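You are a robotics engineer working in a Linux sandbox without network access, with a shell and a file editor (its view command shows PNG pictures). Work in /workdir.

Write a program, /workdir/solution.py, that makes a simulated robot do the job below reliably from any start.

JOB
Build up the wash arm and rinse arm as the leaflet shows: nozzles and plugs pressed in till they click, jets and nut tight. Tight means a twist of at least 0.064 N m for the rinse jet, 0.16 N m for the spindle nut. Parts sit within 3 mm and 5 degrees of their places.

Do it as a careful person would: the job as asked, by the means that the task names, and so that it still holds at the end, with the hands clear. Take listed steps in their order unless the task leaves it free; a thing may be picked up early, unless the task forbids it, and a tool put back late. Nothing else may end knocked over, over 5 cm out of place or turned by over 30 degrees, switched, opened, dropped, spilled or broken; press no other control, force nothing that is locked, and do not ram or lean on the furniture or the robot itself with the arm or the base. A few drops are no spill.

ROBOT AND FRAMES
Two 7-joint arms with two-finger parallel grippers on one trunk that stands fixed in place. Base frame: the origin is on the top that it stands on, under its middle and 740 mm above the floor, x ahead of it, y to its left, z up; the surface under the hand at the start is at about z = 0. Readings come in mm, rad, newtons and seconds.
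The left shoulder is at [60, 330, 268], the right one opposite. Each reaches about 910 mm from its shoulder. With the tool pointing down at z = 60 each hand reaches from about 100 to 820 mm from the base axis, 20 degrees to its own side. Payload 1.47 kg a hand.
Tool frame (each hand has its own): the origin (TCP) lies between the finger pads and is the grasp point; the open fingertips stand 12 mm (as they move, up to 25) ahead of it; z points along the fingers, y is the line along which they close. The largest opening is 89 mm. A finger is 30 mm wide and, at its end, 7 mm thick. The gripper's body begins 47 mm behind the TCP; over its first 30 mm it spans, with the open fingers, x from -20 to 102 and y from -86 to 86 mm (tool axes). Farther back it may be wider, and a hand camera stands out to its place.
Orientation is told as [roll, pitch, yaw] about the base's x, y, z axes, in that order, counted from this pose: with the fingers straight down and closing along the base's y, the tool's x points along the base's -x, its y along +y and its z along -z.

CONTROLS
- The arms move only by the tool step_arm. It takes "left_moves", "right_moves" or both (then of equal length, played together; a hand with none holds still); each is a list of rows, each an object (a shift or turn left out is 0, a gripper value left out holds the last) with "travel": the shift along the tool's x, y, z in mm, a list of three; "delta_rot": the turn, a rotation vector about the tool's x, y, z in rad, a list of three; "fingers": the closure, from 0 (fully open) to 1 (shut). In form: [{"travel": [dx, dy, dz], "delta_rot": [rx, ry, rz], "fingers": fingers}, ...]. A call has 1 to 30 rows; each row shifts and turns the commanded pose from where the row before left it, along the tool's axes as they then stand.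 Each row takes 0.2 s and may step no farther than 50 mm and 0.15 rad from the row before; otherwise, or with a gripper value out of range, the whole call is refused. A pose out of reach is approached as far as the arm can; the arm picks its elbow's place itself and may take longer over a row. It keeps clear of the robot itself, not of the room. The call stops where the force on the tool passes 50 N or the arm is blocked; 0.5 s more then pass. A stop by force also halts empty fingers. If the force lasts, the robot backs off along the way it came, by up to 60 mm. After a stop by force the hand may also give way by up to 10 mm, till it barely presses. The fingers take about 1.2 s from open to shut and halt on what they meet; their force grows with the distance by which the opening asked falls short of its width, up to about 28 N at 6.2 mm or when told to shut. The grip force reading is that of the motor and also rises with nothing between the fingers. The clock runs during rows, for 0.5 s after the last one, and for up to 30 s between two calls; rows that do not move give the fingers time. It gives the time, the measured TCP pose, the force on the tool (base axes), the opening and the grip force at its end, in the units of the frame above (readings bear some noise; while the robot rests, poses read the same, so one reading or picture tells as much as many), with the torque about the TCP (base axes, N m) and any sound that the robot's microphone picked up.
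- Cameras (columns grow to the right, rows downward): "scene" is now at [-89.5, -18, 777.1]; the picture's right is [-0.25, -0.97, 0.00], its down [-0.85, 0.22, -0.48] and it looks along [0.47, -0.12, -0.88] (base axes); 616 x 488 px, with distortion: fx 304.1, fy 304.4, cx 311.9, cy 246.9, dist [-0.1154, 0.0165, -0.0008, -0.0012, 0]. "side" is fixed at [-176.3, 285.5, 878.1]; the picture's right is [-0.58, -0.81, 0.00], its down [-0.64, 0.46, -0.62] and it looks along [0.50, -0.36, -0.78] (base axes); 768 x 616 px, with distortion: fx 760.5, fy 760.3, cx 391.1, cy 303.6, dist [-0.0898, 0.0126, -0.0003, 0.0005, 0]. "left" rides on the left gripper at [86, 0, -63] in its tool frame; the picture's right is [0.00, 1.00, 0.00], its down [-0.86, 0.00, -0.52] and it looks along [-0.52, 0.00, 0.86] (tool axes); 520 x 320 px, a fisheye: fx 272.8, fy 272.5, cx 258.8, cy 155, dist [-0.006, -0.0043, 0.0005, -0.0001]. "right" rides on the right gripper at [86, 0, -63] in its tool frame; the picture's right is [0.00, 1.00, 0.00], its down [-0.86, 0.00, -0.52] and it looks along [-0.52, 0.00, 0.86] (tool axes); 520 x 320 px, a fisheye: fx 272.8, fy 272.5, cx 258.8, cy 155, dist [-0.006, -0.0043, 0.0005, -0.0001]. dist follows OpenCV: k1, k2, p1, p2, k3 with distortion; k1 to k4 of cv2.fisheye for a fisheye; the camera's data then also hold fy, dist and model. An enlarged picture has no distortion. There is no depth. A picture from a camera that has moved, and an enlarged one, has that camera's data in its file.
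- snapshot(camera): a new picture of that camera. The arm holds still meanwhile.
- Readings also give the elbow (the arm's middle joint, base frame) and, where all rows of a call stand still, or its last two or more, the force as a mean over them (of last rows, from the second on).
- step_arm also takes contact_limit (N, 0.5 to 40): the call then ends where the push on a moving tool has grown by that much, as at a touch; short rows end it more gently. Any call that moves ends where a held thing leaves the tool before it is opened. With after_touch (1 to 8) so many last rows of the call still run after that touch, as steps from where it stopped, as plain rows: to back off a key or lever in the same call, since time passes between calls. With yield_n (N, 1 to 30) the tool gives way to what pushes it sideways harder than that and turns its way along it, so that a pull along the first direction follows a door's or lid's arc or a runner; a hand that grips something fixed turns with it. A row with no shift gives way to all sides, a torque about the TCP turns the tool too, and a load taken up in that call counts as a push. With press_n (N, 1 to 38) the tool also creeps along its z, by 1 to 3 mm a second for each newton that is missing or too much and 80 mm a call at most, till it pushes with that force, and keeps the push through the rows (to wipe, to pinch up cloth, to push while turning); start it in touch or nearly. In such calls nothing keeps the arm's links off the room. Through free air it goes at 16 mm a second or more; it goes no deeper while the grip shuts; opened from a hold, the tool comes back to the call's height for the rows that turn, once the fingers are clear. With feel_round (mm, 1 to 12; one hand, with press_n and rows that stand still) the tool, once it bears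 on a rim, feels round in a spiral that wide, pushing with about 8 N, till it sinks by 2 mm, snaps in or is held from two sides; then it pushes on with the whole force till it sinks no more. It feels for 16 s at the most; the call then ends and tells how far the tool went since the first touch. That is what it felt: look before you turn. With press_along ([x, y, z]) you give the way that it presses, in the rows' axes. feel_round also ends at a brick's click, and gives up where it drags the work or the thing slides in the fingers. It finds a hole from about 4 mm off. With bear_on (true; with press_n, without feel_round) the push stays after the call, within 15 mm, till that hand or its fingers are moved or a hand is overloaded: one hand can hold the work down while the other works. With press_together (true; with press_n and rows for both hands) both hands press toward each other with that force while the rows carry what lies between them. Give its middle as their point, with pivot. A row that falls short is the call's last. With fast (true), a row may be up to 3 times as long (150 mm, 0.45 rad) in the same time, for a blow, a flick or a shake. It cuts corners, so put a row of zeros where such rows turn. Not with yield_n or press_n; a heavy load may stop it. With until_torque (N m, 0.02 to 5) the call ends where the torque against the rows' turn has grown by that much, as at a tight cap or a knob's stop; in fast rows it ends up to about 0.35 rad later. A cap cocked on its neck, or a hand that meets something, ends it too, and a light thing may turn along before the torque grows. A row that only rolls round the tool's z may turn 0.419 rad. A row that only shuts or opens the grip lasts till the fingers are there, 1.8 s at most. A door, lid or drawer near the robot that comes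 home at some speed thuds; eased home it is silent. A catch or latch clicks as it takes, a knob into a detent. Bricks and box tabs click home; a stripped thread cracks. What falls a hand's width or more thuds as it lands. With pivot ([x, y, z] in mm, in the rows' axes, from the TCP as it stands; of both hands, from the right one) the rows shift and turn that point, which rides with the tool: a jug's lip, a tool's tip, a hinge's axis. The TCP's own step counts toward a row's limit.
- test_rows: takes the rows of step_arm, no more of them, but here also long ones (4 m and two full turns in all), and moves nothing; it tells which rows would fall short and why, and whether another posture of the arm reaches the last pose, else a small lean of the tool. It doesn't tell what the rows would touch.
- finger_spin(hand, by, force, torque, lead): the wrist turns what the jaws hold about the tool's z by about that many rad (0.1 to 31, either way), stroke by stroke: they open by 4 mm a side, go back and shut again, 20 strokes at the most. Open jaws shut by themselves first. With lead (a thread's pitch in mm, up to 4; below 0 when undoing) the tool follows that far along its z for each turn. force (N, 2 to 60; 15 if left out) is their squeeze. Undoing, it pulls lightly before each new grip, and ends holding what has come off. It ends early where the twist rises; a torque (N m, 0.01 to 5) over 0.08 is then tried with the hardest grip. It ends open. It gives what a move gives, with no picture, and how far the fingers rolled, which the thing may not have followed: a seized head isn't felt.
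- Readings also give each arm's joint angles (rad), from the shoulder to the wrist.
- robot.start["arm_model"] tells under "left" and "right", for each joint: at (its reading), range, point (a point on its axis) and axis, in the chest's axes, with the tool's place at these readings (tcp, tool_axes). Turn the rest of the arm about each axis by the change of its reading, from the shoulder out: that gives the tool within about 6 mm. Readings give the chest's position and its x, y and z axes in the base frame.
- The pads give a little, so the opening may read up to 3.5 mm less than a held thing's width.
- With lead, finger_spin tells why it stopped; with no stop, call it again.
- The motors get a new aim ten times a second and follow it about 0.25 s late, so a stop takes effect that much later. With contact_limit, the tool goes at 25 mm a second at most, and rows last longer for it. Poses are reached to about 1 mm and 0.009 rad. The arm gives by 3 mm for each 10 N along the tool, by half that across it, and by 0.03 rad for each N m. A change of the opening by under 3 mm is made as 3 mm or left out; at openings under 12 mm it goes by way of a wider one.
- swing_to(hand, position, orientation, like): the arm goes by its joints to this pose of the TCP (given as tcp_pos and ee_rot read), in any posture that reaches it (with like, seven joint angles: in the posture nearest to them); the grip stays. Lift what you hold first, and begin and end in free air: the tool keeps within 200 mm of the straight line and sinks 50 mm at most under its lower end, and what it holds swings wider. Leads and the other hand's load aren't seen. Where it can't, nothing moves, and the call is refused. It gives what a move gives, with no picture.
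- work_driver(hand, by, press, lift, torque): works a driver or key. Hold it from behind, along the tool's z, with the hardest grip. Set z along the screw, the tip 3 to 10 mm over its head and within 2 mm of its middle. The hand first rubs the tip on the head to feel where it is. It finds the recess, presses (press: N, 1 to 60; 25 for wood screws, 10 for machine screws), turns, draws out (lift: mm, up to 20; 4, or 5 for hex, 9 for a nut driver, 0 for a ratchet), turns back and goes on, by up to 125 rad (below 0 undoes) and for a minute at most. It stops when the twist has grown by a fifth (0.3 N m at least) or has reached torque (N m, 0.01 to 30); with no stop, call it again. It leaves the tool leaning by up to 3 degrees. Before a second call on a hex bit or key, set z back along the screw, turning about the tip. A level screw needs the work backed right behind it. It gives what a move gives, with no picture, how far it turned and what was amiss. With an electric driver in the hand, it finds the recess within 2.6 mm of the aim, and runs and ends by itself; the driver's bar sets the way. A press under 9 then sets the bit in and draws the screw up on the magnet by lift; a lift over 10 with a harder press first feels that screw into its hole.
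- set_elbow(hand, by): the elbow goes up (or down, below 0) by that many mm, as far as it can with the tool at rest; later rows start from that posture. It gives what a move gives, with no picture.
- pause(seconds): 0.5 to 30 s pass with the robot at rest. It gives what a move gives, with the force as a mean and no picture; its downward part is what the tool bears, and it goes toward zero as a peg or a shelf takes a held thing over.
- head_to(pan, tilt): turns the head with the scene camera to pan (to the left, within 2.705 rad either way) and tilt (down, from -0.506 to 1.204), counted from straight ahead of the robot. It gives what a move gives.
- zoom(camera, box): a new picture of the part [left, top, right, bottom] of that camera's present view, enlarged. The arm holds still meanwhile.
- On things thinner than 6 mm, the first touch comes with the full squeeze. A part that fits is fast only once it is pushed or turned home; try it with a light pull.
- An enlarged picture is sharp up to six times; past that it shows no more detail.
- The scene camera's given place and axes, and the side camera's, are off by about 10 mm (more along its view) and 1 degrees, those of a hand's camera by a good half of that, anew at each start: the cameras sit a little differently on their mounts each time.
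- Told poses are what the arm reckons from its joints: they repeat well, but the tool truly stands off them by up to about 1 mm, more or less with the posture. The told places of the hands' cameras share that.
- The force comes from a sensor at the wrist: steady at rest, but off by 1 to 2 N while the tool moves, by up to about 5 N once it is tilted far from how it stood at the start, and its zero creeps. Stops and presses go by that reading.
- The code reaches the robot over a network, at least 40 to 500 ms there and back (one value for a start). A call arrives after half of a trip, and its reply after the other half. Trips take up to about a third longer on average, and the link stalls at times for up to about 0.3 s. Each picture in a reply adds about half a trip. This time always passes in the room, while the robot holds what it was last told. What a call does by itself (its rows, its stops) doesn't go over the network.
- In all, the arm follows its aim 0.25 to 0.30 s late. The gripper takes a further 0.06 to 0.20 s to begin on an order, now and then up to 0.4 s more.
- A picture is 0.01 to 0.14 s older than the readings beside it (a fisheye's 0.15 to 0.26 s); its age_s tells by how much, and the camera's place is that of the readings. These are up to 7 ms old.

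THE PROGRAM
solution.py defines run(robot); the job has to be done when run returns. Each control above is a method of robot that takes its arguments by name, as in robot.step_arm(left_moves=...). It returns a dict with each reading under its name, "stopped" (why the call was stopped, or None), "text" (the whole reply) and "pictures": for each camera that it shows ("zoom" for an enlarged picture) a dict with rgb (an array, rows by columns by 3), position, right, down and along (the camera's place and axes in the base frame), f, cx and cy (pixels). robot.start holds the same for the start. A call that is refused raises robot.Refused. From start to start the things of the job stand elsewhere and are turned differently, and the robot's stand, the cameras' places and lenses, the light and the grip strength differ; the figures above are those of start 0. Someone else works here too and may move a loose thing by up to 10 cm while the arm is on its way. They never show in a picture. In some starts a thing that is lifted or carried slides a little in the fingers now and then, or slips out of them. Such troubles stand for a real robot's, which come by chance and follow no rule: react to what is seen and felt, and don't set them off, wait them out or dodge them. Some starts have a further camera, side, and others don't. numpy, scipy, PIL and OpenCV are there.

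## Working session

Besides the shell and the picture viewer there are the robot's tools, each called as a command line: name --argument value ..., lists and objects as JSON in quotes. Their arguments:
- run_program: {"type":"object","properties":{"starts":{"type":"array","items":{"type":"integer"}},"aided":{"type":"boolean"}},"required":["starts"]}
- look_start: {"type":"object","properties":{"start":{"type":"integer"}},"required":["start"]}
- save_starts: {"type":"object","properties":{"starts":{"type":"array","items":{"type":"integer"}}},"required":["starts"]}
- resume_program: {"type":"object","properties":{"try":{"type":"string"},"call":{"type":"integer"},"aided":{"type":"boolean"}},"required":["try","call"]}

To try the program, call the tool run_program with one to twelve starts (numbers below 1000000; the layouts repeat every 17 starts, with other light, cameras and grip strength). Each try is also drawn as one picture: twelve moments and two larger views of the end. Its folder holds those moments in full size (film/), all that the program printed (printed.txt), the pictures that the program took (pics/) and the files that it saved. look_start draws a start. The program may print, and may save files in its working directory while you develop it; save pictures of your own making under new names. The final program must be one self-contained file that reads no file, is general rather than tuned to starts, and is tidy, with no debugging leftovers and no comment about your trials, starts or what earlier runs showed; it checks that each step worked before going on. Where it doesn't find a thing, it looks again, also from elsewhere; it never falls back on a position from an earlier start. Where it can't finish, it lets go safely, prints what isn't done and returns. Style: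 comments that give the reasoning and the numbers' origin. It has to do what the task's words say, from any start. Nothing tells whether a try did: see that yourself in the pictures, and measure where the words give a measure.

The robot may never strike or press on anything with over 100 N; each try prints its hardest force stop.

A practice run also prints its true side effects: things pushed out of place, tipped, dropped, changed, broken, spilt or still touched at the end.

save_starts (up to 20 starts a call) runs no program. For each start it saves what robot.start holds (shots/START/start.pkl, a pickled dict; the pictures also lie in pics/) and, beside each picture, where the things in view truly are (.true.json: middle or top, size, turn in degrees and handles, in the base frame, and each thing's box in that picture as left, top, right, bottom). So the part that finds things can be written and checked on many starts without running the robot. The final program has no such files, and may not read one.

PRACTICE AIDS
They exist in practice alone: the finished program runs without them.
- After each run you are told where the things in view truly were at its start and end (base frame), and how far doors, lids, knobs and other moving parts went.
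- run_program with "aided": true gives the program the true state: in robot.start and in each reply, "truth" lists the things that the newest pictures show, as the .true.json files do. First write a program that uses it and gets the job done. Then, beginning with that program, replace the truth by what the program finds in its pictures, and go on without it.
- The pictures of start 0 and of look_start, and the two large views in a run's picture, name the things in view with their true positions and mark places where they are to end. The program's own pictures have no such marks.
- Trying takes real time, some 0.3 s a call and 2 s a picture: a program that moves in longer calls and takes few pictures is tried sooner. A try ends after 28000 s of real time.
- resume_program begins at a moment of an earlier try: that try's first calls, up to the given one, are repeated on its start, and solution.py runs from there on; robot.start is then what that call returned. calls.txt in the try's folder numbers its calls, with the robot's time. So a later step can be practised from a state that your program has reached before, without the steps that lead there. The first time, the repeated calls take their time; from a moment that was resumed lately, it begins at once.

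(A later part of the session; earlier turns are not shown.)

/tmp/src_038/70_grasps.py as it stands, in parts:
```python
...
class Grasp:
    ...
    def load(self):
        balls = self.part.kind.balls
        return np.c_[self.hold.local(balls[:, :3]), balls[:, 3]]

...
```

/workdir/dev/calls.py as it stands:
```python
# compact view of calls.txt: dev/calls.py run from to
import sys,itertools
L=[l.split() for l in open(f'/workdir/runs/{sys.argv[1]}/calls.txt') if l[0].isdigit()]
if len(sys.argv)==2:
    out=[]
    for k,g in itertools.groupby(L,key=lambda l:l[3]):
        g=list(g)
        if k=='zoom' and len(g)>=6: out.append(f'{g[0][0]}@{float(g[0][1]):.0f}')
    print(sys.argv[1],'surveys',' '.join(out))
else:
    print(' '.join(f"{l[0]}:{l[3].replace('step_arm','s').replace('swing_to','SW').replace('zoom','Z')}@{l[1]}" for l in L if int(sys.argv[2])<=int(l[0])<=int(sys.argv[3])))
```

```bash
cd /workdir && python3 dev/calls.py 038_start80 275 306; echo; python3 dev/calls.py 038_start70 1238 1271; echo; python3 dev/calls.py 038_start74 1385 1472;echo;  python3 dev/calls.py 038_start70 595 620; python3 - <<'E'
import pickle,numpy as np
M=pickle.load(open('/workdir/runs/033_start54/moves.pkl','rb'))
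for h in ('left','right'):
    print(h,[(m[0],m[1][:2],m[3][h+'_gripper_width'],m[3][h+'_tcp_pos'][2],m[3][h+'_contact_force'][2]) for m in M if 'left_tcp_pos' in m[3] and m[3][h+'_gripper_force']>20 and (m[3][h+'_gripper_width']>55 or 40<m[3][h+'_gripper_width']<43)][:16])
E
```

```text
275:s@404.8 276:s@406.0 277:s@407.5 278:s@408.5 279:SW@409.9 280:SW@411.2 281:s@412.2 282:s@414.1 283:s@414.9 284:Z@415.0 285:s@416.7 286:s@417.6 287:Z@417.7 288:s@419.3 289:s@421.6 290:s@422.4 291:Z@422.5 292:s@425.0 293:s@428.4 294:s@429.4 295:s@431.4 296:s@432.2 297:s@433.9 298:s@434.9 299:SW@437.1 300:s@438.9 301:s@440.3 302:s@441.8 303:SW@443.1 304:SW@444.4 305:Z@444.5 306:Z@444.7

1238:SW@2045.0 1239:SW@2046.7 1240:s@2047.7 1241:Z@2047.9 1242:SW@2049.7 1243:SW@2051.3 1244:SW@2052.9 1245:SW@2054.6 1246:s@2055.6 1247:Z@2055.8 1248:s@2057.2 1249:SW@2059.3 1250:SW@2061.0 1251:SW@2062.7 1252:SW@2064.4 1253:s@2065.4 1254:Z@2065.6 1255:s@2068.1 1256:s@2069.3 1257:s@2072.7 1258:s@2074.8 1259:s@2075.8 1260:s@2077.5 1261:s@2078.7 1262:SW@2080.6 1263:s@2082.4 1264:s@2084.3 1265:s@2085.9 1266:SW@2087.7 1267:SW@2089.6 1268:SW@2091.5 1269:SW@2093.2 1270:Z@2093.5 1271:Z@2093.8

1385:s@2262.3 1386:s@2264.3 1387:s@2265.7 1388:s@2267.2 1389:s@2268.6 1390:s@2269.6 1391:Z@2269.8 1392:s@2271.7 1393:s@2272.6 1394:Z@2272.9 1395:s@2274.8 1396:s@2275.7 1397:Z@2275.9 1398:s@2277.8 1399:s@2279.2 1400:s@2280.2 1401:Z@2280.4 1402:s@2283.1 1403:s@2286.4 1404:s@2288.5 1405:s@2289.5 1406:s@2291.2 1407:s@2292.5 1408:s@2294.8 1409:s@2296.6 1410:s@2298.3 1411:SW@2300.1 1412:SW@2302.5 1413:Z@2302.7 1414:Z@2303.1 1415:Z@2303.4 1416:Z@2303.8 1417:Z@2304.1 1418:Z@2304.5 1419:s@2310.1 1420:s@2311.9 1421:Z@2312.1 1422:SW@2314.6 1423:SW@2316.9 1424:SW@2319.2 1425:SW@2321.6 1426:s@2322.5 1427:Z@2322.7 1428:s@2324.3 1429:s@2325.2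 1430:Z@2325.4 1431:SW@2327.9 1432:SW@2330.3 1433:SW@2332.6 1434:SW@2335.0 1435:s@2336.0 1436:Z@2336.2 1437:s@2340.6 1438:s@2341.6 1439:Z@2341.8 1440:SW@2343.6 1441:SW@2345.3 1442:SW@2346.9 1443:SW@2348.5 1444:s@2349.5 1445:Z@2349.7 1446:SW@2351.5 1447:SW@2353.3 1448:SW@2355.0 1449:SW@2356.8 1450:s@2357.7 1451:Z@2358.0 1452:s@2360.5 1453:s@2361.6 1454:s@2365.0 1455:s@2367.1 1456:s@2368.0 1457:s@2369.8 1458:s@2371.0 1459:SW@2373.2 1460:SW@2374.8 1461:SW@2376.3 1462:SW@2377.9 1463:SW@2379.4 1464:s@2381.0 1465:s@2382.7 1466:s@2384.5 1467:SW@2385.8 1468:SW@2387.7 1469:SW@2389.5 1470:SW@2391.9 1471:Z@2392.2 1472:Z@2392.5

595:SW@999.1 596:SW@1000.7 597:SW@1002.1 598:SW@1003.4 599:SW@1005.7 600:SW@1007.3 601:SW@1008.9 602:SW@1010.4 603:s@1011.5 604:Z@1011.7 605:s@1013.9 606:SW@1017.2 607:SW@1018.7 608:SW@1020.6 609:SW@1022.3 610:SW@1028.2 611:SW@1034.2 612:SW@1036.4 613:s@1038.0 614:s@1039.7 615:SW@1041.5 616:SW@1043.2 617:SW@1045.8 618:SW@1047.5 619:Z@1047.7 620:Z@1048.0
left [(264, 'st', 56.3, 44.0, -0.3), (265, 'st', 56.3, 44.0, -0.4), (266, 'st', 56.3, 58.1, -4.0), (267, 'st', 56.3, 108.1, -4.1), (268, 'st', 56.3, 213.0, -3.9), (269, 'st', 56.3, 213.0, -3.8), (271, 'st', 56.3, 213.7, -4.0), (272, 'st', 56.3, 178.9, -4.1), (273, 'st', 56.3, 180.0, -3.8), (274, 'st', 56.3, 178.9, -3.2), (275, 'st', 56.3, 88.7, -3.8), (276, 'st', 56.3, 88.5, -3.9), (277, 'st', 56.3, 88.0, -3.6), (278, 'st', 56.3, 88.4, -4.0), (279, 'st', 56.3, 88.5, -4.2), (280, 'st', 56.3, 88.3, -4.1)]
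right []
```

```bash
cd /workdir; ls; wc -l src/*.py; cat src/00_head.py src/10_geometry.py src/20_arm.py src/30_bench.py
```

```text
dev
pics
runs
shots
solution.py
src
start0
    10 src/00_head.py
   189 src/10_geometry.py
   146 src/20_arm.py
    19 src/30_bench.py
   190 src/35_parts.py
   342 src/40_motion.py
   332 src/50_vision.py
   170 src/60_looking.py
   235 src/65_scene.py
   308 src/70_grasps.py
   325 src/75_handling.py
   331 src/80_job.py
     4 src/90_main.py
  2601 total
"""Builds up the wash arm and the rinse arm on their manifold, in the leaflet's order.

The hands' cameras are calibrated on the racks and the head's camera on the mat. The head surveys the bench, and a
hand's camera then measures each part by fitting its outline. A part that lies on its side or its head is stood up
first. Rings and arms are centred on the spindle by touch. Nozzles and plugs are pressed in till they click, and the
jets are turned to a torque, while the other hand holds the arm; the nut comes last. Each step is checked by sight,
force or sound, and after trouble it is tried again from a fresh look.

Lengths are in mm, forces in N and angles in rad unless degrees are named. Places are in the base frame.
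"""
from contextlib import suppress
from functools import lru_cache
from itertools import islice, product

import cv2
import numpy as np
from scipy import fft, ndimage
from scipy.optimize import least_squares
from scipy.spatial.transform import Rotation

HANDS = ("left", "right")
OTHER = {"left": "right", "right": "left"}
UP = np.array([0.0, 0.0, 1.0])
TOOL_DOWN = np.diag([-1.0, 1.0, -1.0])


class Trouble(Exception):
    """A step didn't work out; it may be tried again after a fresh look."""


class NoWay(Trouble):
    """No posture or path was found; nothing has moved."""


class Dropped(Trouble):
    """A part has left the fingers."""


# A picture that makes no sense may show up as an error in the numerics; that too calls for a fresh look.
SETBACKS = (Trouble, ValueError, IndexError, cv2.error)


# ---------------------------------------------------------------- geometry

def norm(v):
    return np.linalg.norm(v, axis=-1)


def unit(v):
    v = np.asarray(v, float)
    return v / np.maximum(norm(v), 1e-12)[..., None]


def level(v):
    return np.asarray(v) * [1.0, 1.0, 0.0]


def wrap(angle, period=2 * np.pi):
    return (angle + period / 2) % period - period / 2


def heading(v):
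    return np.arctan2(v[1], v[0])


def toward(angle):
    return np.array([np.cos(angle), np.sin(angle), 0.0])


def angle_between(a, b):
    return np.arccos(np.clip(unit(a) @ unit(b), -1, 1))


def turn(vector):
    return cv2.Rodrigues(np.array(vector, float))[0]


def turn_of(matrix):
    return Rotation.from_matrix(matrix).as_rotvec()


def shortest_turn(a, b):
    """The least rotation that takes direction a to direction b."""
    axis = np.cross(unit(a), unit(b))
    if norm(axis) < 1e-9:
        axis = np.cross(a, np.eye(3)[np.argmin(np.abs(a))])
    return turn(unit(axis) * angle_between(a, b))


def about_z(a):
    c, s = np.cos(a), np.sin(a)
    m = np.zeros(np.shape(a) + (3, 3))
    m[..., 0, 0], m[..., 0, 1], m[..., 1, 0], m[..., 1, 1], m[..., 2, 2] = c, -s, s, c, 1
    return m


def about_y(a):
    c, s = np.cos(a), np.sin(a)
    m = np.zeros(np.shape(a) + (3, 3))
    m[..., 0, 0], m[..., 0, 2], m[..., 2, 0], m[..., 2, 2], m[..., 1, 1] = c, s, -s, c, 1
    return m


def aim(yaw, pitch=0.0, roll=0.0):
    """Tool axes, from degrees. At 0 the fingers point down and the camera looks forward;
    a pitch above 0 swings the fingers forward and the camera down, one below 0 lifts the camera."""
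    yaw, pitch, roll = np.radians([yaw, pitch, roll])
    return about_z(yaw) @ about_y(-pitch) @ turn([roll, 0, 0]) @ TOOL_DOWN


class Pose:
    """A place p and axes R (as columns). Calling it takes points from its frame to the outer one."""

    def __init__(self, p, R=None):
        self.p = np.array(p, float)
        self.R = np.eye(3) if R is None else np.array(R, float)

    def __call__(self, points):
        return np.asarray(points, float) @ self.R.T + self.p

    def __mul__(self, other):
        return Pose(self(other.p), self.R @ other.R)

    def __add__(self, shift):
        return Pose(self.p + shift, self.R)

    def local(self, points):
        return (np.asarray(points, float) - self.p) @ self.R

    def inverse(self):
        return Pose(-self.R.T @ self.p, self.R.T)

    def turned(self, rotation, pivot):
        return Pose(pivot + rotation @ (self.p - pivot), rotation @ self.R)

    x = property(lambda self: self.R[:, 0])
    y = property(lambda self: self.R[:, 1])
    z = property(lambda self: self.R[:, 2])


class Solid:
    """A box, or a cylinder along z, between the corners low and high in the frame of a pose."""

    def __init__(self, low, high, pose=None, cylinder=False):
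        low, high = np.array(low, float), np.array(high, float)
        self.pose = (pose or Pose([0, 0, 0])) * Pose((low + high) / 2)
        self.half, self.cylinder = np.abs(high - low) / 2, cylinder

    def moved(self, pose):
        return Solid(-self.half, self.half, pose * self.pose, self.cylinder)

    def grown(self, margin):
        return Solid(-self.half - margin, self.half + margin, self.pose, self.cylinder)

    def distance(self, points):
        """Signed distance of points from the surface."""
        c = np.abs(self.pose.local(points))
        if self.cylinder:
            d = [np.hypot(c[..., 0], c[..., 1]) - self.half[0], c[..., 2] - self.half[2]]
        else:
            d = [c[..., i] - self.half[i] for i in range(3)]
        return np.sqrt(sum(np.maximum(e, 0) ** 2 for e in d)) + np.minimum(np.maximum.reduce(d), 0)

    def outward(self, point):
        """The direction from the surface to a point."""
        return unit(self.distance(point + np.eye(3)) - self.distance(point - np.eye(3)))

    def skin(self, spacing):
        """Points all over the surface."""
        grid = np.stack(np.meshgrid(*[np.linspace(-1, 1, 2 + int(2 * h / spacing)) for h in self.half]), -1).reshape(-1, 3)
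        grid = grid[np.abs(grid).max(1) > 0.999]
        if self.cylinder:
            grid[:, :2] = unit(grid[:, :2]) * np.abs(grid[:, :2]).max(1, keepdims=True)
        return self.pose(grid * self.half)


BALL = unit(Solid([-1, -1, -1], [1, 1, 1]).skin(0.9))      # points all over a ball of radius 1


def cylinder(radius, low, high, pose=None):
    return Solid([-radius, -radius, low], [radius, radius, high], pose, True)


def nearest(solids, point):
    return min(solids, key=lambda solid: solid.distance(point))


def apart(points, solids, least):
    """Whether all points are at least so far from all solids."""
    points = points.reshape(-1, 3)
    low, high = points.min(0) - least, points.max(0) + least
    for solid in solids:
        reach = np.abs(solid.pose.R) @ solid.half
        if (solid.pose.p - reach < high).all() and (solid.pose.p + reach > low).all():
            near = points[points[:, 2] < solid.pose.p[2] + reach[2] + least]
            if solid.distance(near).min() < least:
                return False
    return True


# ---------------------------------------------------------------- the arms' build

# Offsets from joint to joint, and on to the TCP, with all joints at 0: start["arm_model"] folded back
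# to that posture. The joints turn about z and y by turns; the left arm mirrors the right one.
SHOULDER = {"left": np.array([60.0, 330.0, 268.0]), "right": np.array([60.0, -330.0, 268.0])}
MIRROR = {"left": -1.0, "right": 1.0}
LINK = np.array([[0, 0, 0], [0, 0, 293], [52.5, 0, 0], [-77.5, 0, 342.5], [0, 0, 0], [-76, 0, 97], [0, 0, 149.8]])
JOINT_LOW = np.array([-3.054, -2.024, -3.054, -0.052, -3.054, -1.658, -3.054])
JOINT_HIGH = np.array([3.054, 2.059, 3.054, 3.159, 3.054, 3.106, 3.054])
JOINT_SPRINGS = np.array([2400.0, 1240, 530, 730, 430, 660, 1600])      # N m/rad, from how the joints' readings give under a push
TOOL_GIVE = np.diag([0.15, 0.15, 0.3])                                  # mm/N in the tool's axes, on top of the joints' give
HALF_TURN = np.diag([-1.0, -1.0, 1.0])

# Balls that cover the links as the head camera shows them: link, centre from that link's joint, radius.
ARM_BALLS = np.array([
    [0, 0, 0, -240, 62], [0, 0, 0, -180, 55], [0, 0, 0, -120, 52], [0, 0, 0, -60, 52], [0, 0, -35, 0, 54],
    [0, 0, 20, 0, 52], [1, 0, 85, 0, 52], [1, 0, 95, 60, 46], [1, 0, 80, 120, 48], [1, 0, 15, 135, 50],
    [1, 0, 0, 190, 48], [2, 0, 0, -55, 48], [2, 35, 5, -15, 54], [2, 52, -30, 0, 48], [3, 0, -80, 0, 56],
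    [3, -40, -82, 40, 48], [3, -75, -65, 80, 46], [3, -77, -5, 80, 48], [3, -77, 0, 135, 46], [3, -77, 0, 185, 46],
    [4, 0, -5, -115, 46], [4, 0, -55, -85, 36], [4, 0, -65, -40, 34], [4, 0, -55, 0, 42], [5, 0, 0, 0, 46],
    [5, -40, 0, 0, 46], [5, -76, 0, -20, 46], [5, -76, 0, 25, 44], [5, -76, 0, 70, 42]])

FULL_OPENING = 88.7
FINGER_HALF = 15.0      # half a finger's width
CAMERA_AT = np.array([86.0, 0.0, -63.0])


def tip_depth(opening):
    """How far the fingertips stand ahead of the TCP, measured by touching the table."""
    return float(np.interp(opening, [30, 40, 55, 70, 80, 88.7], [25.0, 24.2, 22.1, 19.0, 15.9, 12.2]))


def finger_solids(opening):
    """Pad, back plate and knuckle of each finger in the tool frame, as the other hand's camera shows them."""
    tip, y = tip_depth(opening), opening / 2
    return [Solid([-wide, side * (y + inner), tip - back], [wide, side * (y + outer), tip - front])
            for side in (1, -1)
            for wide, inner, outer, front, back in ((FINGER_HALF, 0, 7, 0, 42), (11, 7, 12, 5, 42), (15, 0, 26, 40, 75),
                                                    (8, 26, 43, 48, 100))]


# The gripper's body, the box on its back, the camera and its bracket.
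BODY_SOLIDS = [Solid([-22, -50, -80], [30, 50, -47]), Solid([-30, -50, -115], [34, 50, -80]), cylinder(44, -160, -115),
               Solid([-58, -22, -122], [-30, 22, -79]), Solid([72, -15, -100], [111, 15, -63]),
               Solid([30, -8, -128], [84, 8, -86])]


@lru_cache
def hand_skin(opening):
    """Points all over the hand. All but the fingers' ends are given 3 mm more: they are less well known,
    and swing farther when the tool leans a little."""
    fingers = finger_solids(opening)
    return np.concatenate([s.skin(4) if i % 4 < 2 else s.grown(3).skin(7) for i, s in enumerate(fingers)]
                          + [s.grown(3).skin(9) for s in BODY_SOLIDS])


def hand_balls(opening):
    """A coarse cover of the hand (x, y, z, radius in the tool frame) for moves through free air."""
    tip, y = tip_depth(opening), opening / 2
    balls = [[0, 0, -125, 48], [-42, 0, -100, 30], [92, 0, -81, 27], [55, 0, -107, 22]]
    for side in (1, -1):
        balls += [[3, side * 20, -75, 40], [0, side * (y + 4), tip - 12, 20], [0, side * (y + 10), tip - 42, 24],
                  [0, side * (y + 26), tip - 72, 28]]
    return np.array(balls, float)


def chain(hand, q):
    """The axes of the seven links, and the places of the seven joints and the TCP, for postures q[..., 7]."""
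    q = np.asarray(q, float)
    axes, places = [], [np.broadcast_to(SHOULDER[hand], q.shape[:-1] + (3,))]
    for i in range(7):
        step = about_y(q[..., i]) if i % 2 else about_z(MIRROR[hand] * q[..., i])
        axes.append(axes[-1] @ step if i else step)
        places.append(places[-1] + axes[-1] @ LINK[i])
    return np.stack(axes, -3), np.stack(places, -2)


def tool_pose(hand, q):
    axes, places = chain(hand, q)
    return Pose(places[7], axes[6] @ HALF_TURN)


def jacobian(hand, q):
    axes, places = chain(hand, q)
    a = np.stack([axes[..., i, :, 1] if i % 2 else MIRROR[hand] * axes[..., i, :, 2] for i in range(7)], -2)
    shift = np.cross(a, places[..., 7:, :] - places[..., :7, :]) / 1000
    return np.swapaxes(np.concatenate([shift, a], -1), -1, -2)


def joint_room(q):
    return np.minimum(q - JOINT_LOW, JOINT_HIGH - q).min(-1)


def postures(hand, pose, count=120):
    """The postures that reach a tool pose. With the last joint stepped through its range the wrist's place
    is known; its distance from the shoulder gives the elbow's angle, and the other joints follow."""
    m = MIRROR[hand]
    q7 = np.linspace(JOINT_LOW[6], JOINT_HIGH[6], count)
    R6 = pose.R @ HALF_TURN @ about_z(-m * q7)
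    wrist = pose.p - R6 @ (LINK[5] + LINK[6]) - SHOULDER[hand]
    upper, fore = LINK[1] + LINK[2], LINK[3]
    a, b = norm(upper), norm(fore)
    found = []
    with np.errstate(invalid="ignore", divide="ignore"):
        q4 = (np.arctan2(upper[0], upper[2]) - np.arctan2(fore[0], fore[2])
              + np.arccos((norm(wrist) ** 2 - a * a - b * b) / (2 * a * b)))
        e = about_y(-q4) @ upper + fore
        g = np.einsum("nji,nj->ni", R6, wrist)
        first = np.arcsin(-g[:, 1] / e[:, 0])
        for q5 in (first, wrap(np.pi - first)):
            q6 = wrap(np.arctan2(e[:, 0] * np.cos(q5), e[:, 2]) - np.arctan2(g[:, 0], g[:, 2]))
            R3 = R6 @ about_y(-q6) @ about_z(-q5) @ about_y(-q4)
            for s in (1, -1):
                q1 = np.arctan2(s * R3[:, 1, 2], s * R3[:, 0, 2])
                q3 = np.arctan2(s * R3[:, 2, 1], -s * R3[:, 2, 0])
                q2 = s * np.arccos(R3[:, 2, 2].clip(-1, 1))
                found.append(np.stack([m * q1, q2, m * q3, q4, m * q5, q6, q7], 1))
        q = np.concatenate(found)
        return q[joint_room(q) > 0.12]


def follow(hand, q, goal):
    """The postures that step_arm goes through on a straight move: it takes the least joint motion.
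    None where the move would run into a joint's end or out of reach."""
    start = tool_pose(hand, q)
    shift, twist = goal.p - start.p, turn_of(goal.R @ start.R.T)
    steps = 1 + int(max(norm(shift) / 15, norm(twist) / 0.06))
    path = [np.array(q, float)]
    for share in np.r_[np.arange(1, steps + 1) / steps, 1]:
        now, J = tool_pose(hand, path[-1]), jacobian(hand, path[-1])
        error = np.r_[(start.p + share * shift - now.p) / 1000, turn_of(turn(share * twist) @ start.R @ now.R.T)]
        path.append(path[-1] + J.T @ np.linalg.solve(J @ J.T + 1e-5 * np.eye(6), error))
    path = np.array(path)
    smooth = np.abs(np.diff(path, axis=0)).max() < 0.25 and norm(tool_pose(hand, path[-1]).p - goal.p) < 1
    return path if smooth and joint_room(path).min() > min(0.06, joint_room(path[0]) - 0.005) else None


def arm_balls(hand, q, tool_balls):
    """Centres [..., n, 3] and radii [n] of the balls that cover an arm and what is fixed to its tool."""
    axes, places = chain(hand, q)
    link = ARM_BALLS[:, 0]
    arm = places[..., link, :] + (axes[..., link, :, :] @ (ARM_BALLS[:, 1:4] * [1, MIRROR[hand], 1])[..., None])[..., 0]
    tool = places[..., 7:, :] + tool_balls[:, :3] @ np.swapaxes(axes[..., 6, :, :] @ HALF_TURN, -1, -2)
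    return np.concatenate([arm, tool], -2), np.r_[ARM_BALLS[:, 4], tool_balls[:, 3]]


# ---------------------------------------------------------------- the bench

MAT_TOP, RACK_TOP, SOCKET_FLOOR = 8.0, 20.0, 10.0       # a part in a rack's hole sits with its lower end at the last
CLUTTER_TOP = 44.0      # no loose part stands higher than this

# What is fixed, in the frame of the mat (origin on the table under its middle), measured in calibrated pictures.
MAT = Solid([-170, -340, 0], [170, 340, MAT_TOP])
RACKS = {"left": Solid([-80, 176, MAT_TOP], [70, 320, RACK_TOP]), "right": Solid([-80, -322, MAT_TOP], [15, -230, RACK_TOP])}
RESTS = [Solid([x - 31, y - 5, MAT_TOP], [x + 31, y + 5, 16]) for x, y in ((-130, 20), (-130, -180), (122, 218), (122, -18))]
TABLE = Solid([-900, -1500, -100], [900, 900, 0])
SURROUNDINGS = [
    Solid([-1500, 601.5, -100], [900, 900, 2000]),                                  # the wall on the left
    Solid([420, -1500, -100], [900, 900, 2000]),                                    # the wall ahead
    Solid([0, -225, -5], [200, 225, 315], Pose([188, 0, 0], about_y(0.52))),        # the leaflet on its stand
    Solid([-400, -1500, 0], [300, -630, 400])]                                      # the next work place
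# The head's mast between the arms, in the base frame: the plate that sticks out ahead, the foot, the pole and the head.
MAST = [Solid([-160, -28, 106], [81, 28, 124]), cylinder(52, 0, 106), Solid([-220, -50, 0], [25, 50, 760]),
        Solid([-260, -110, 700], [-20, 110, 950])]
```

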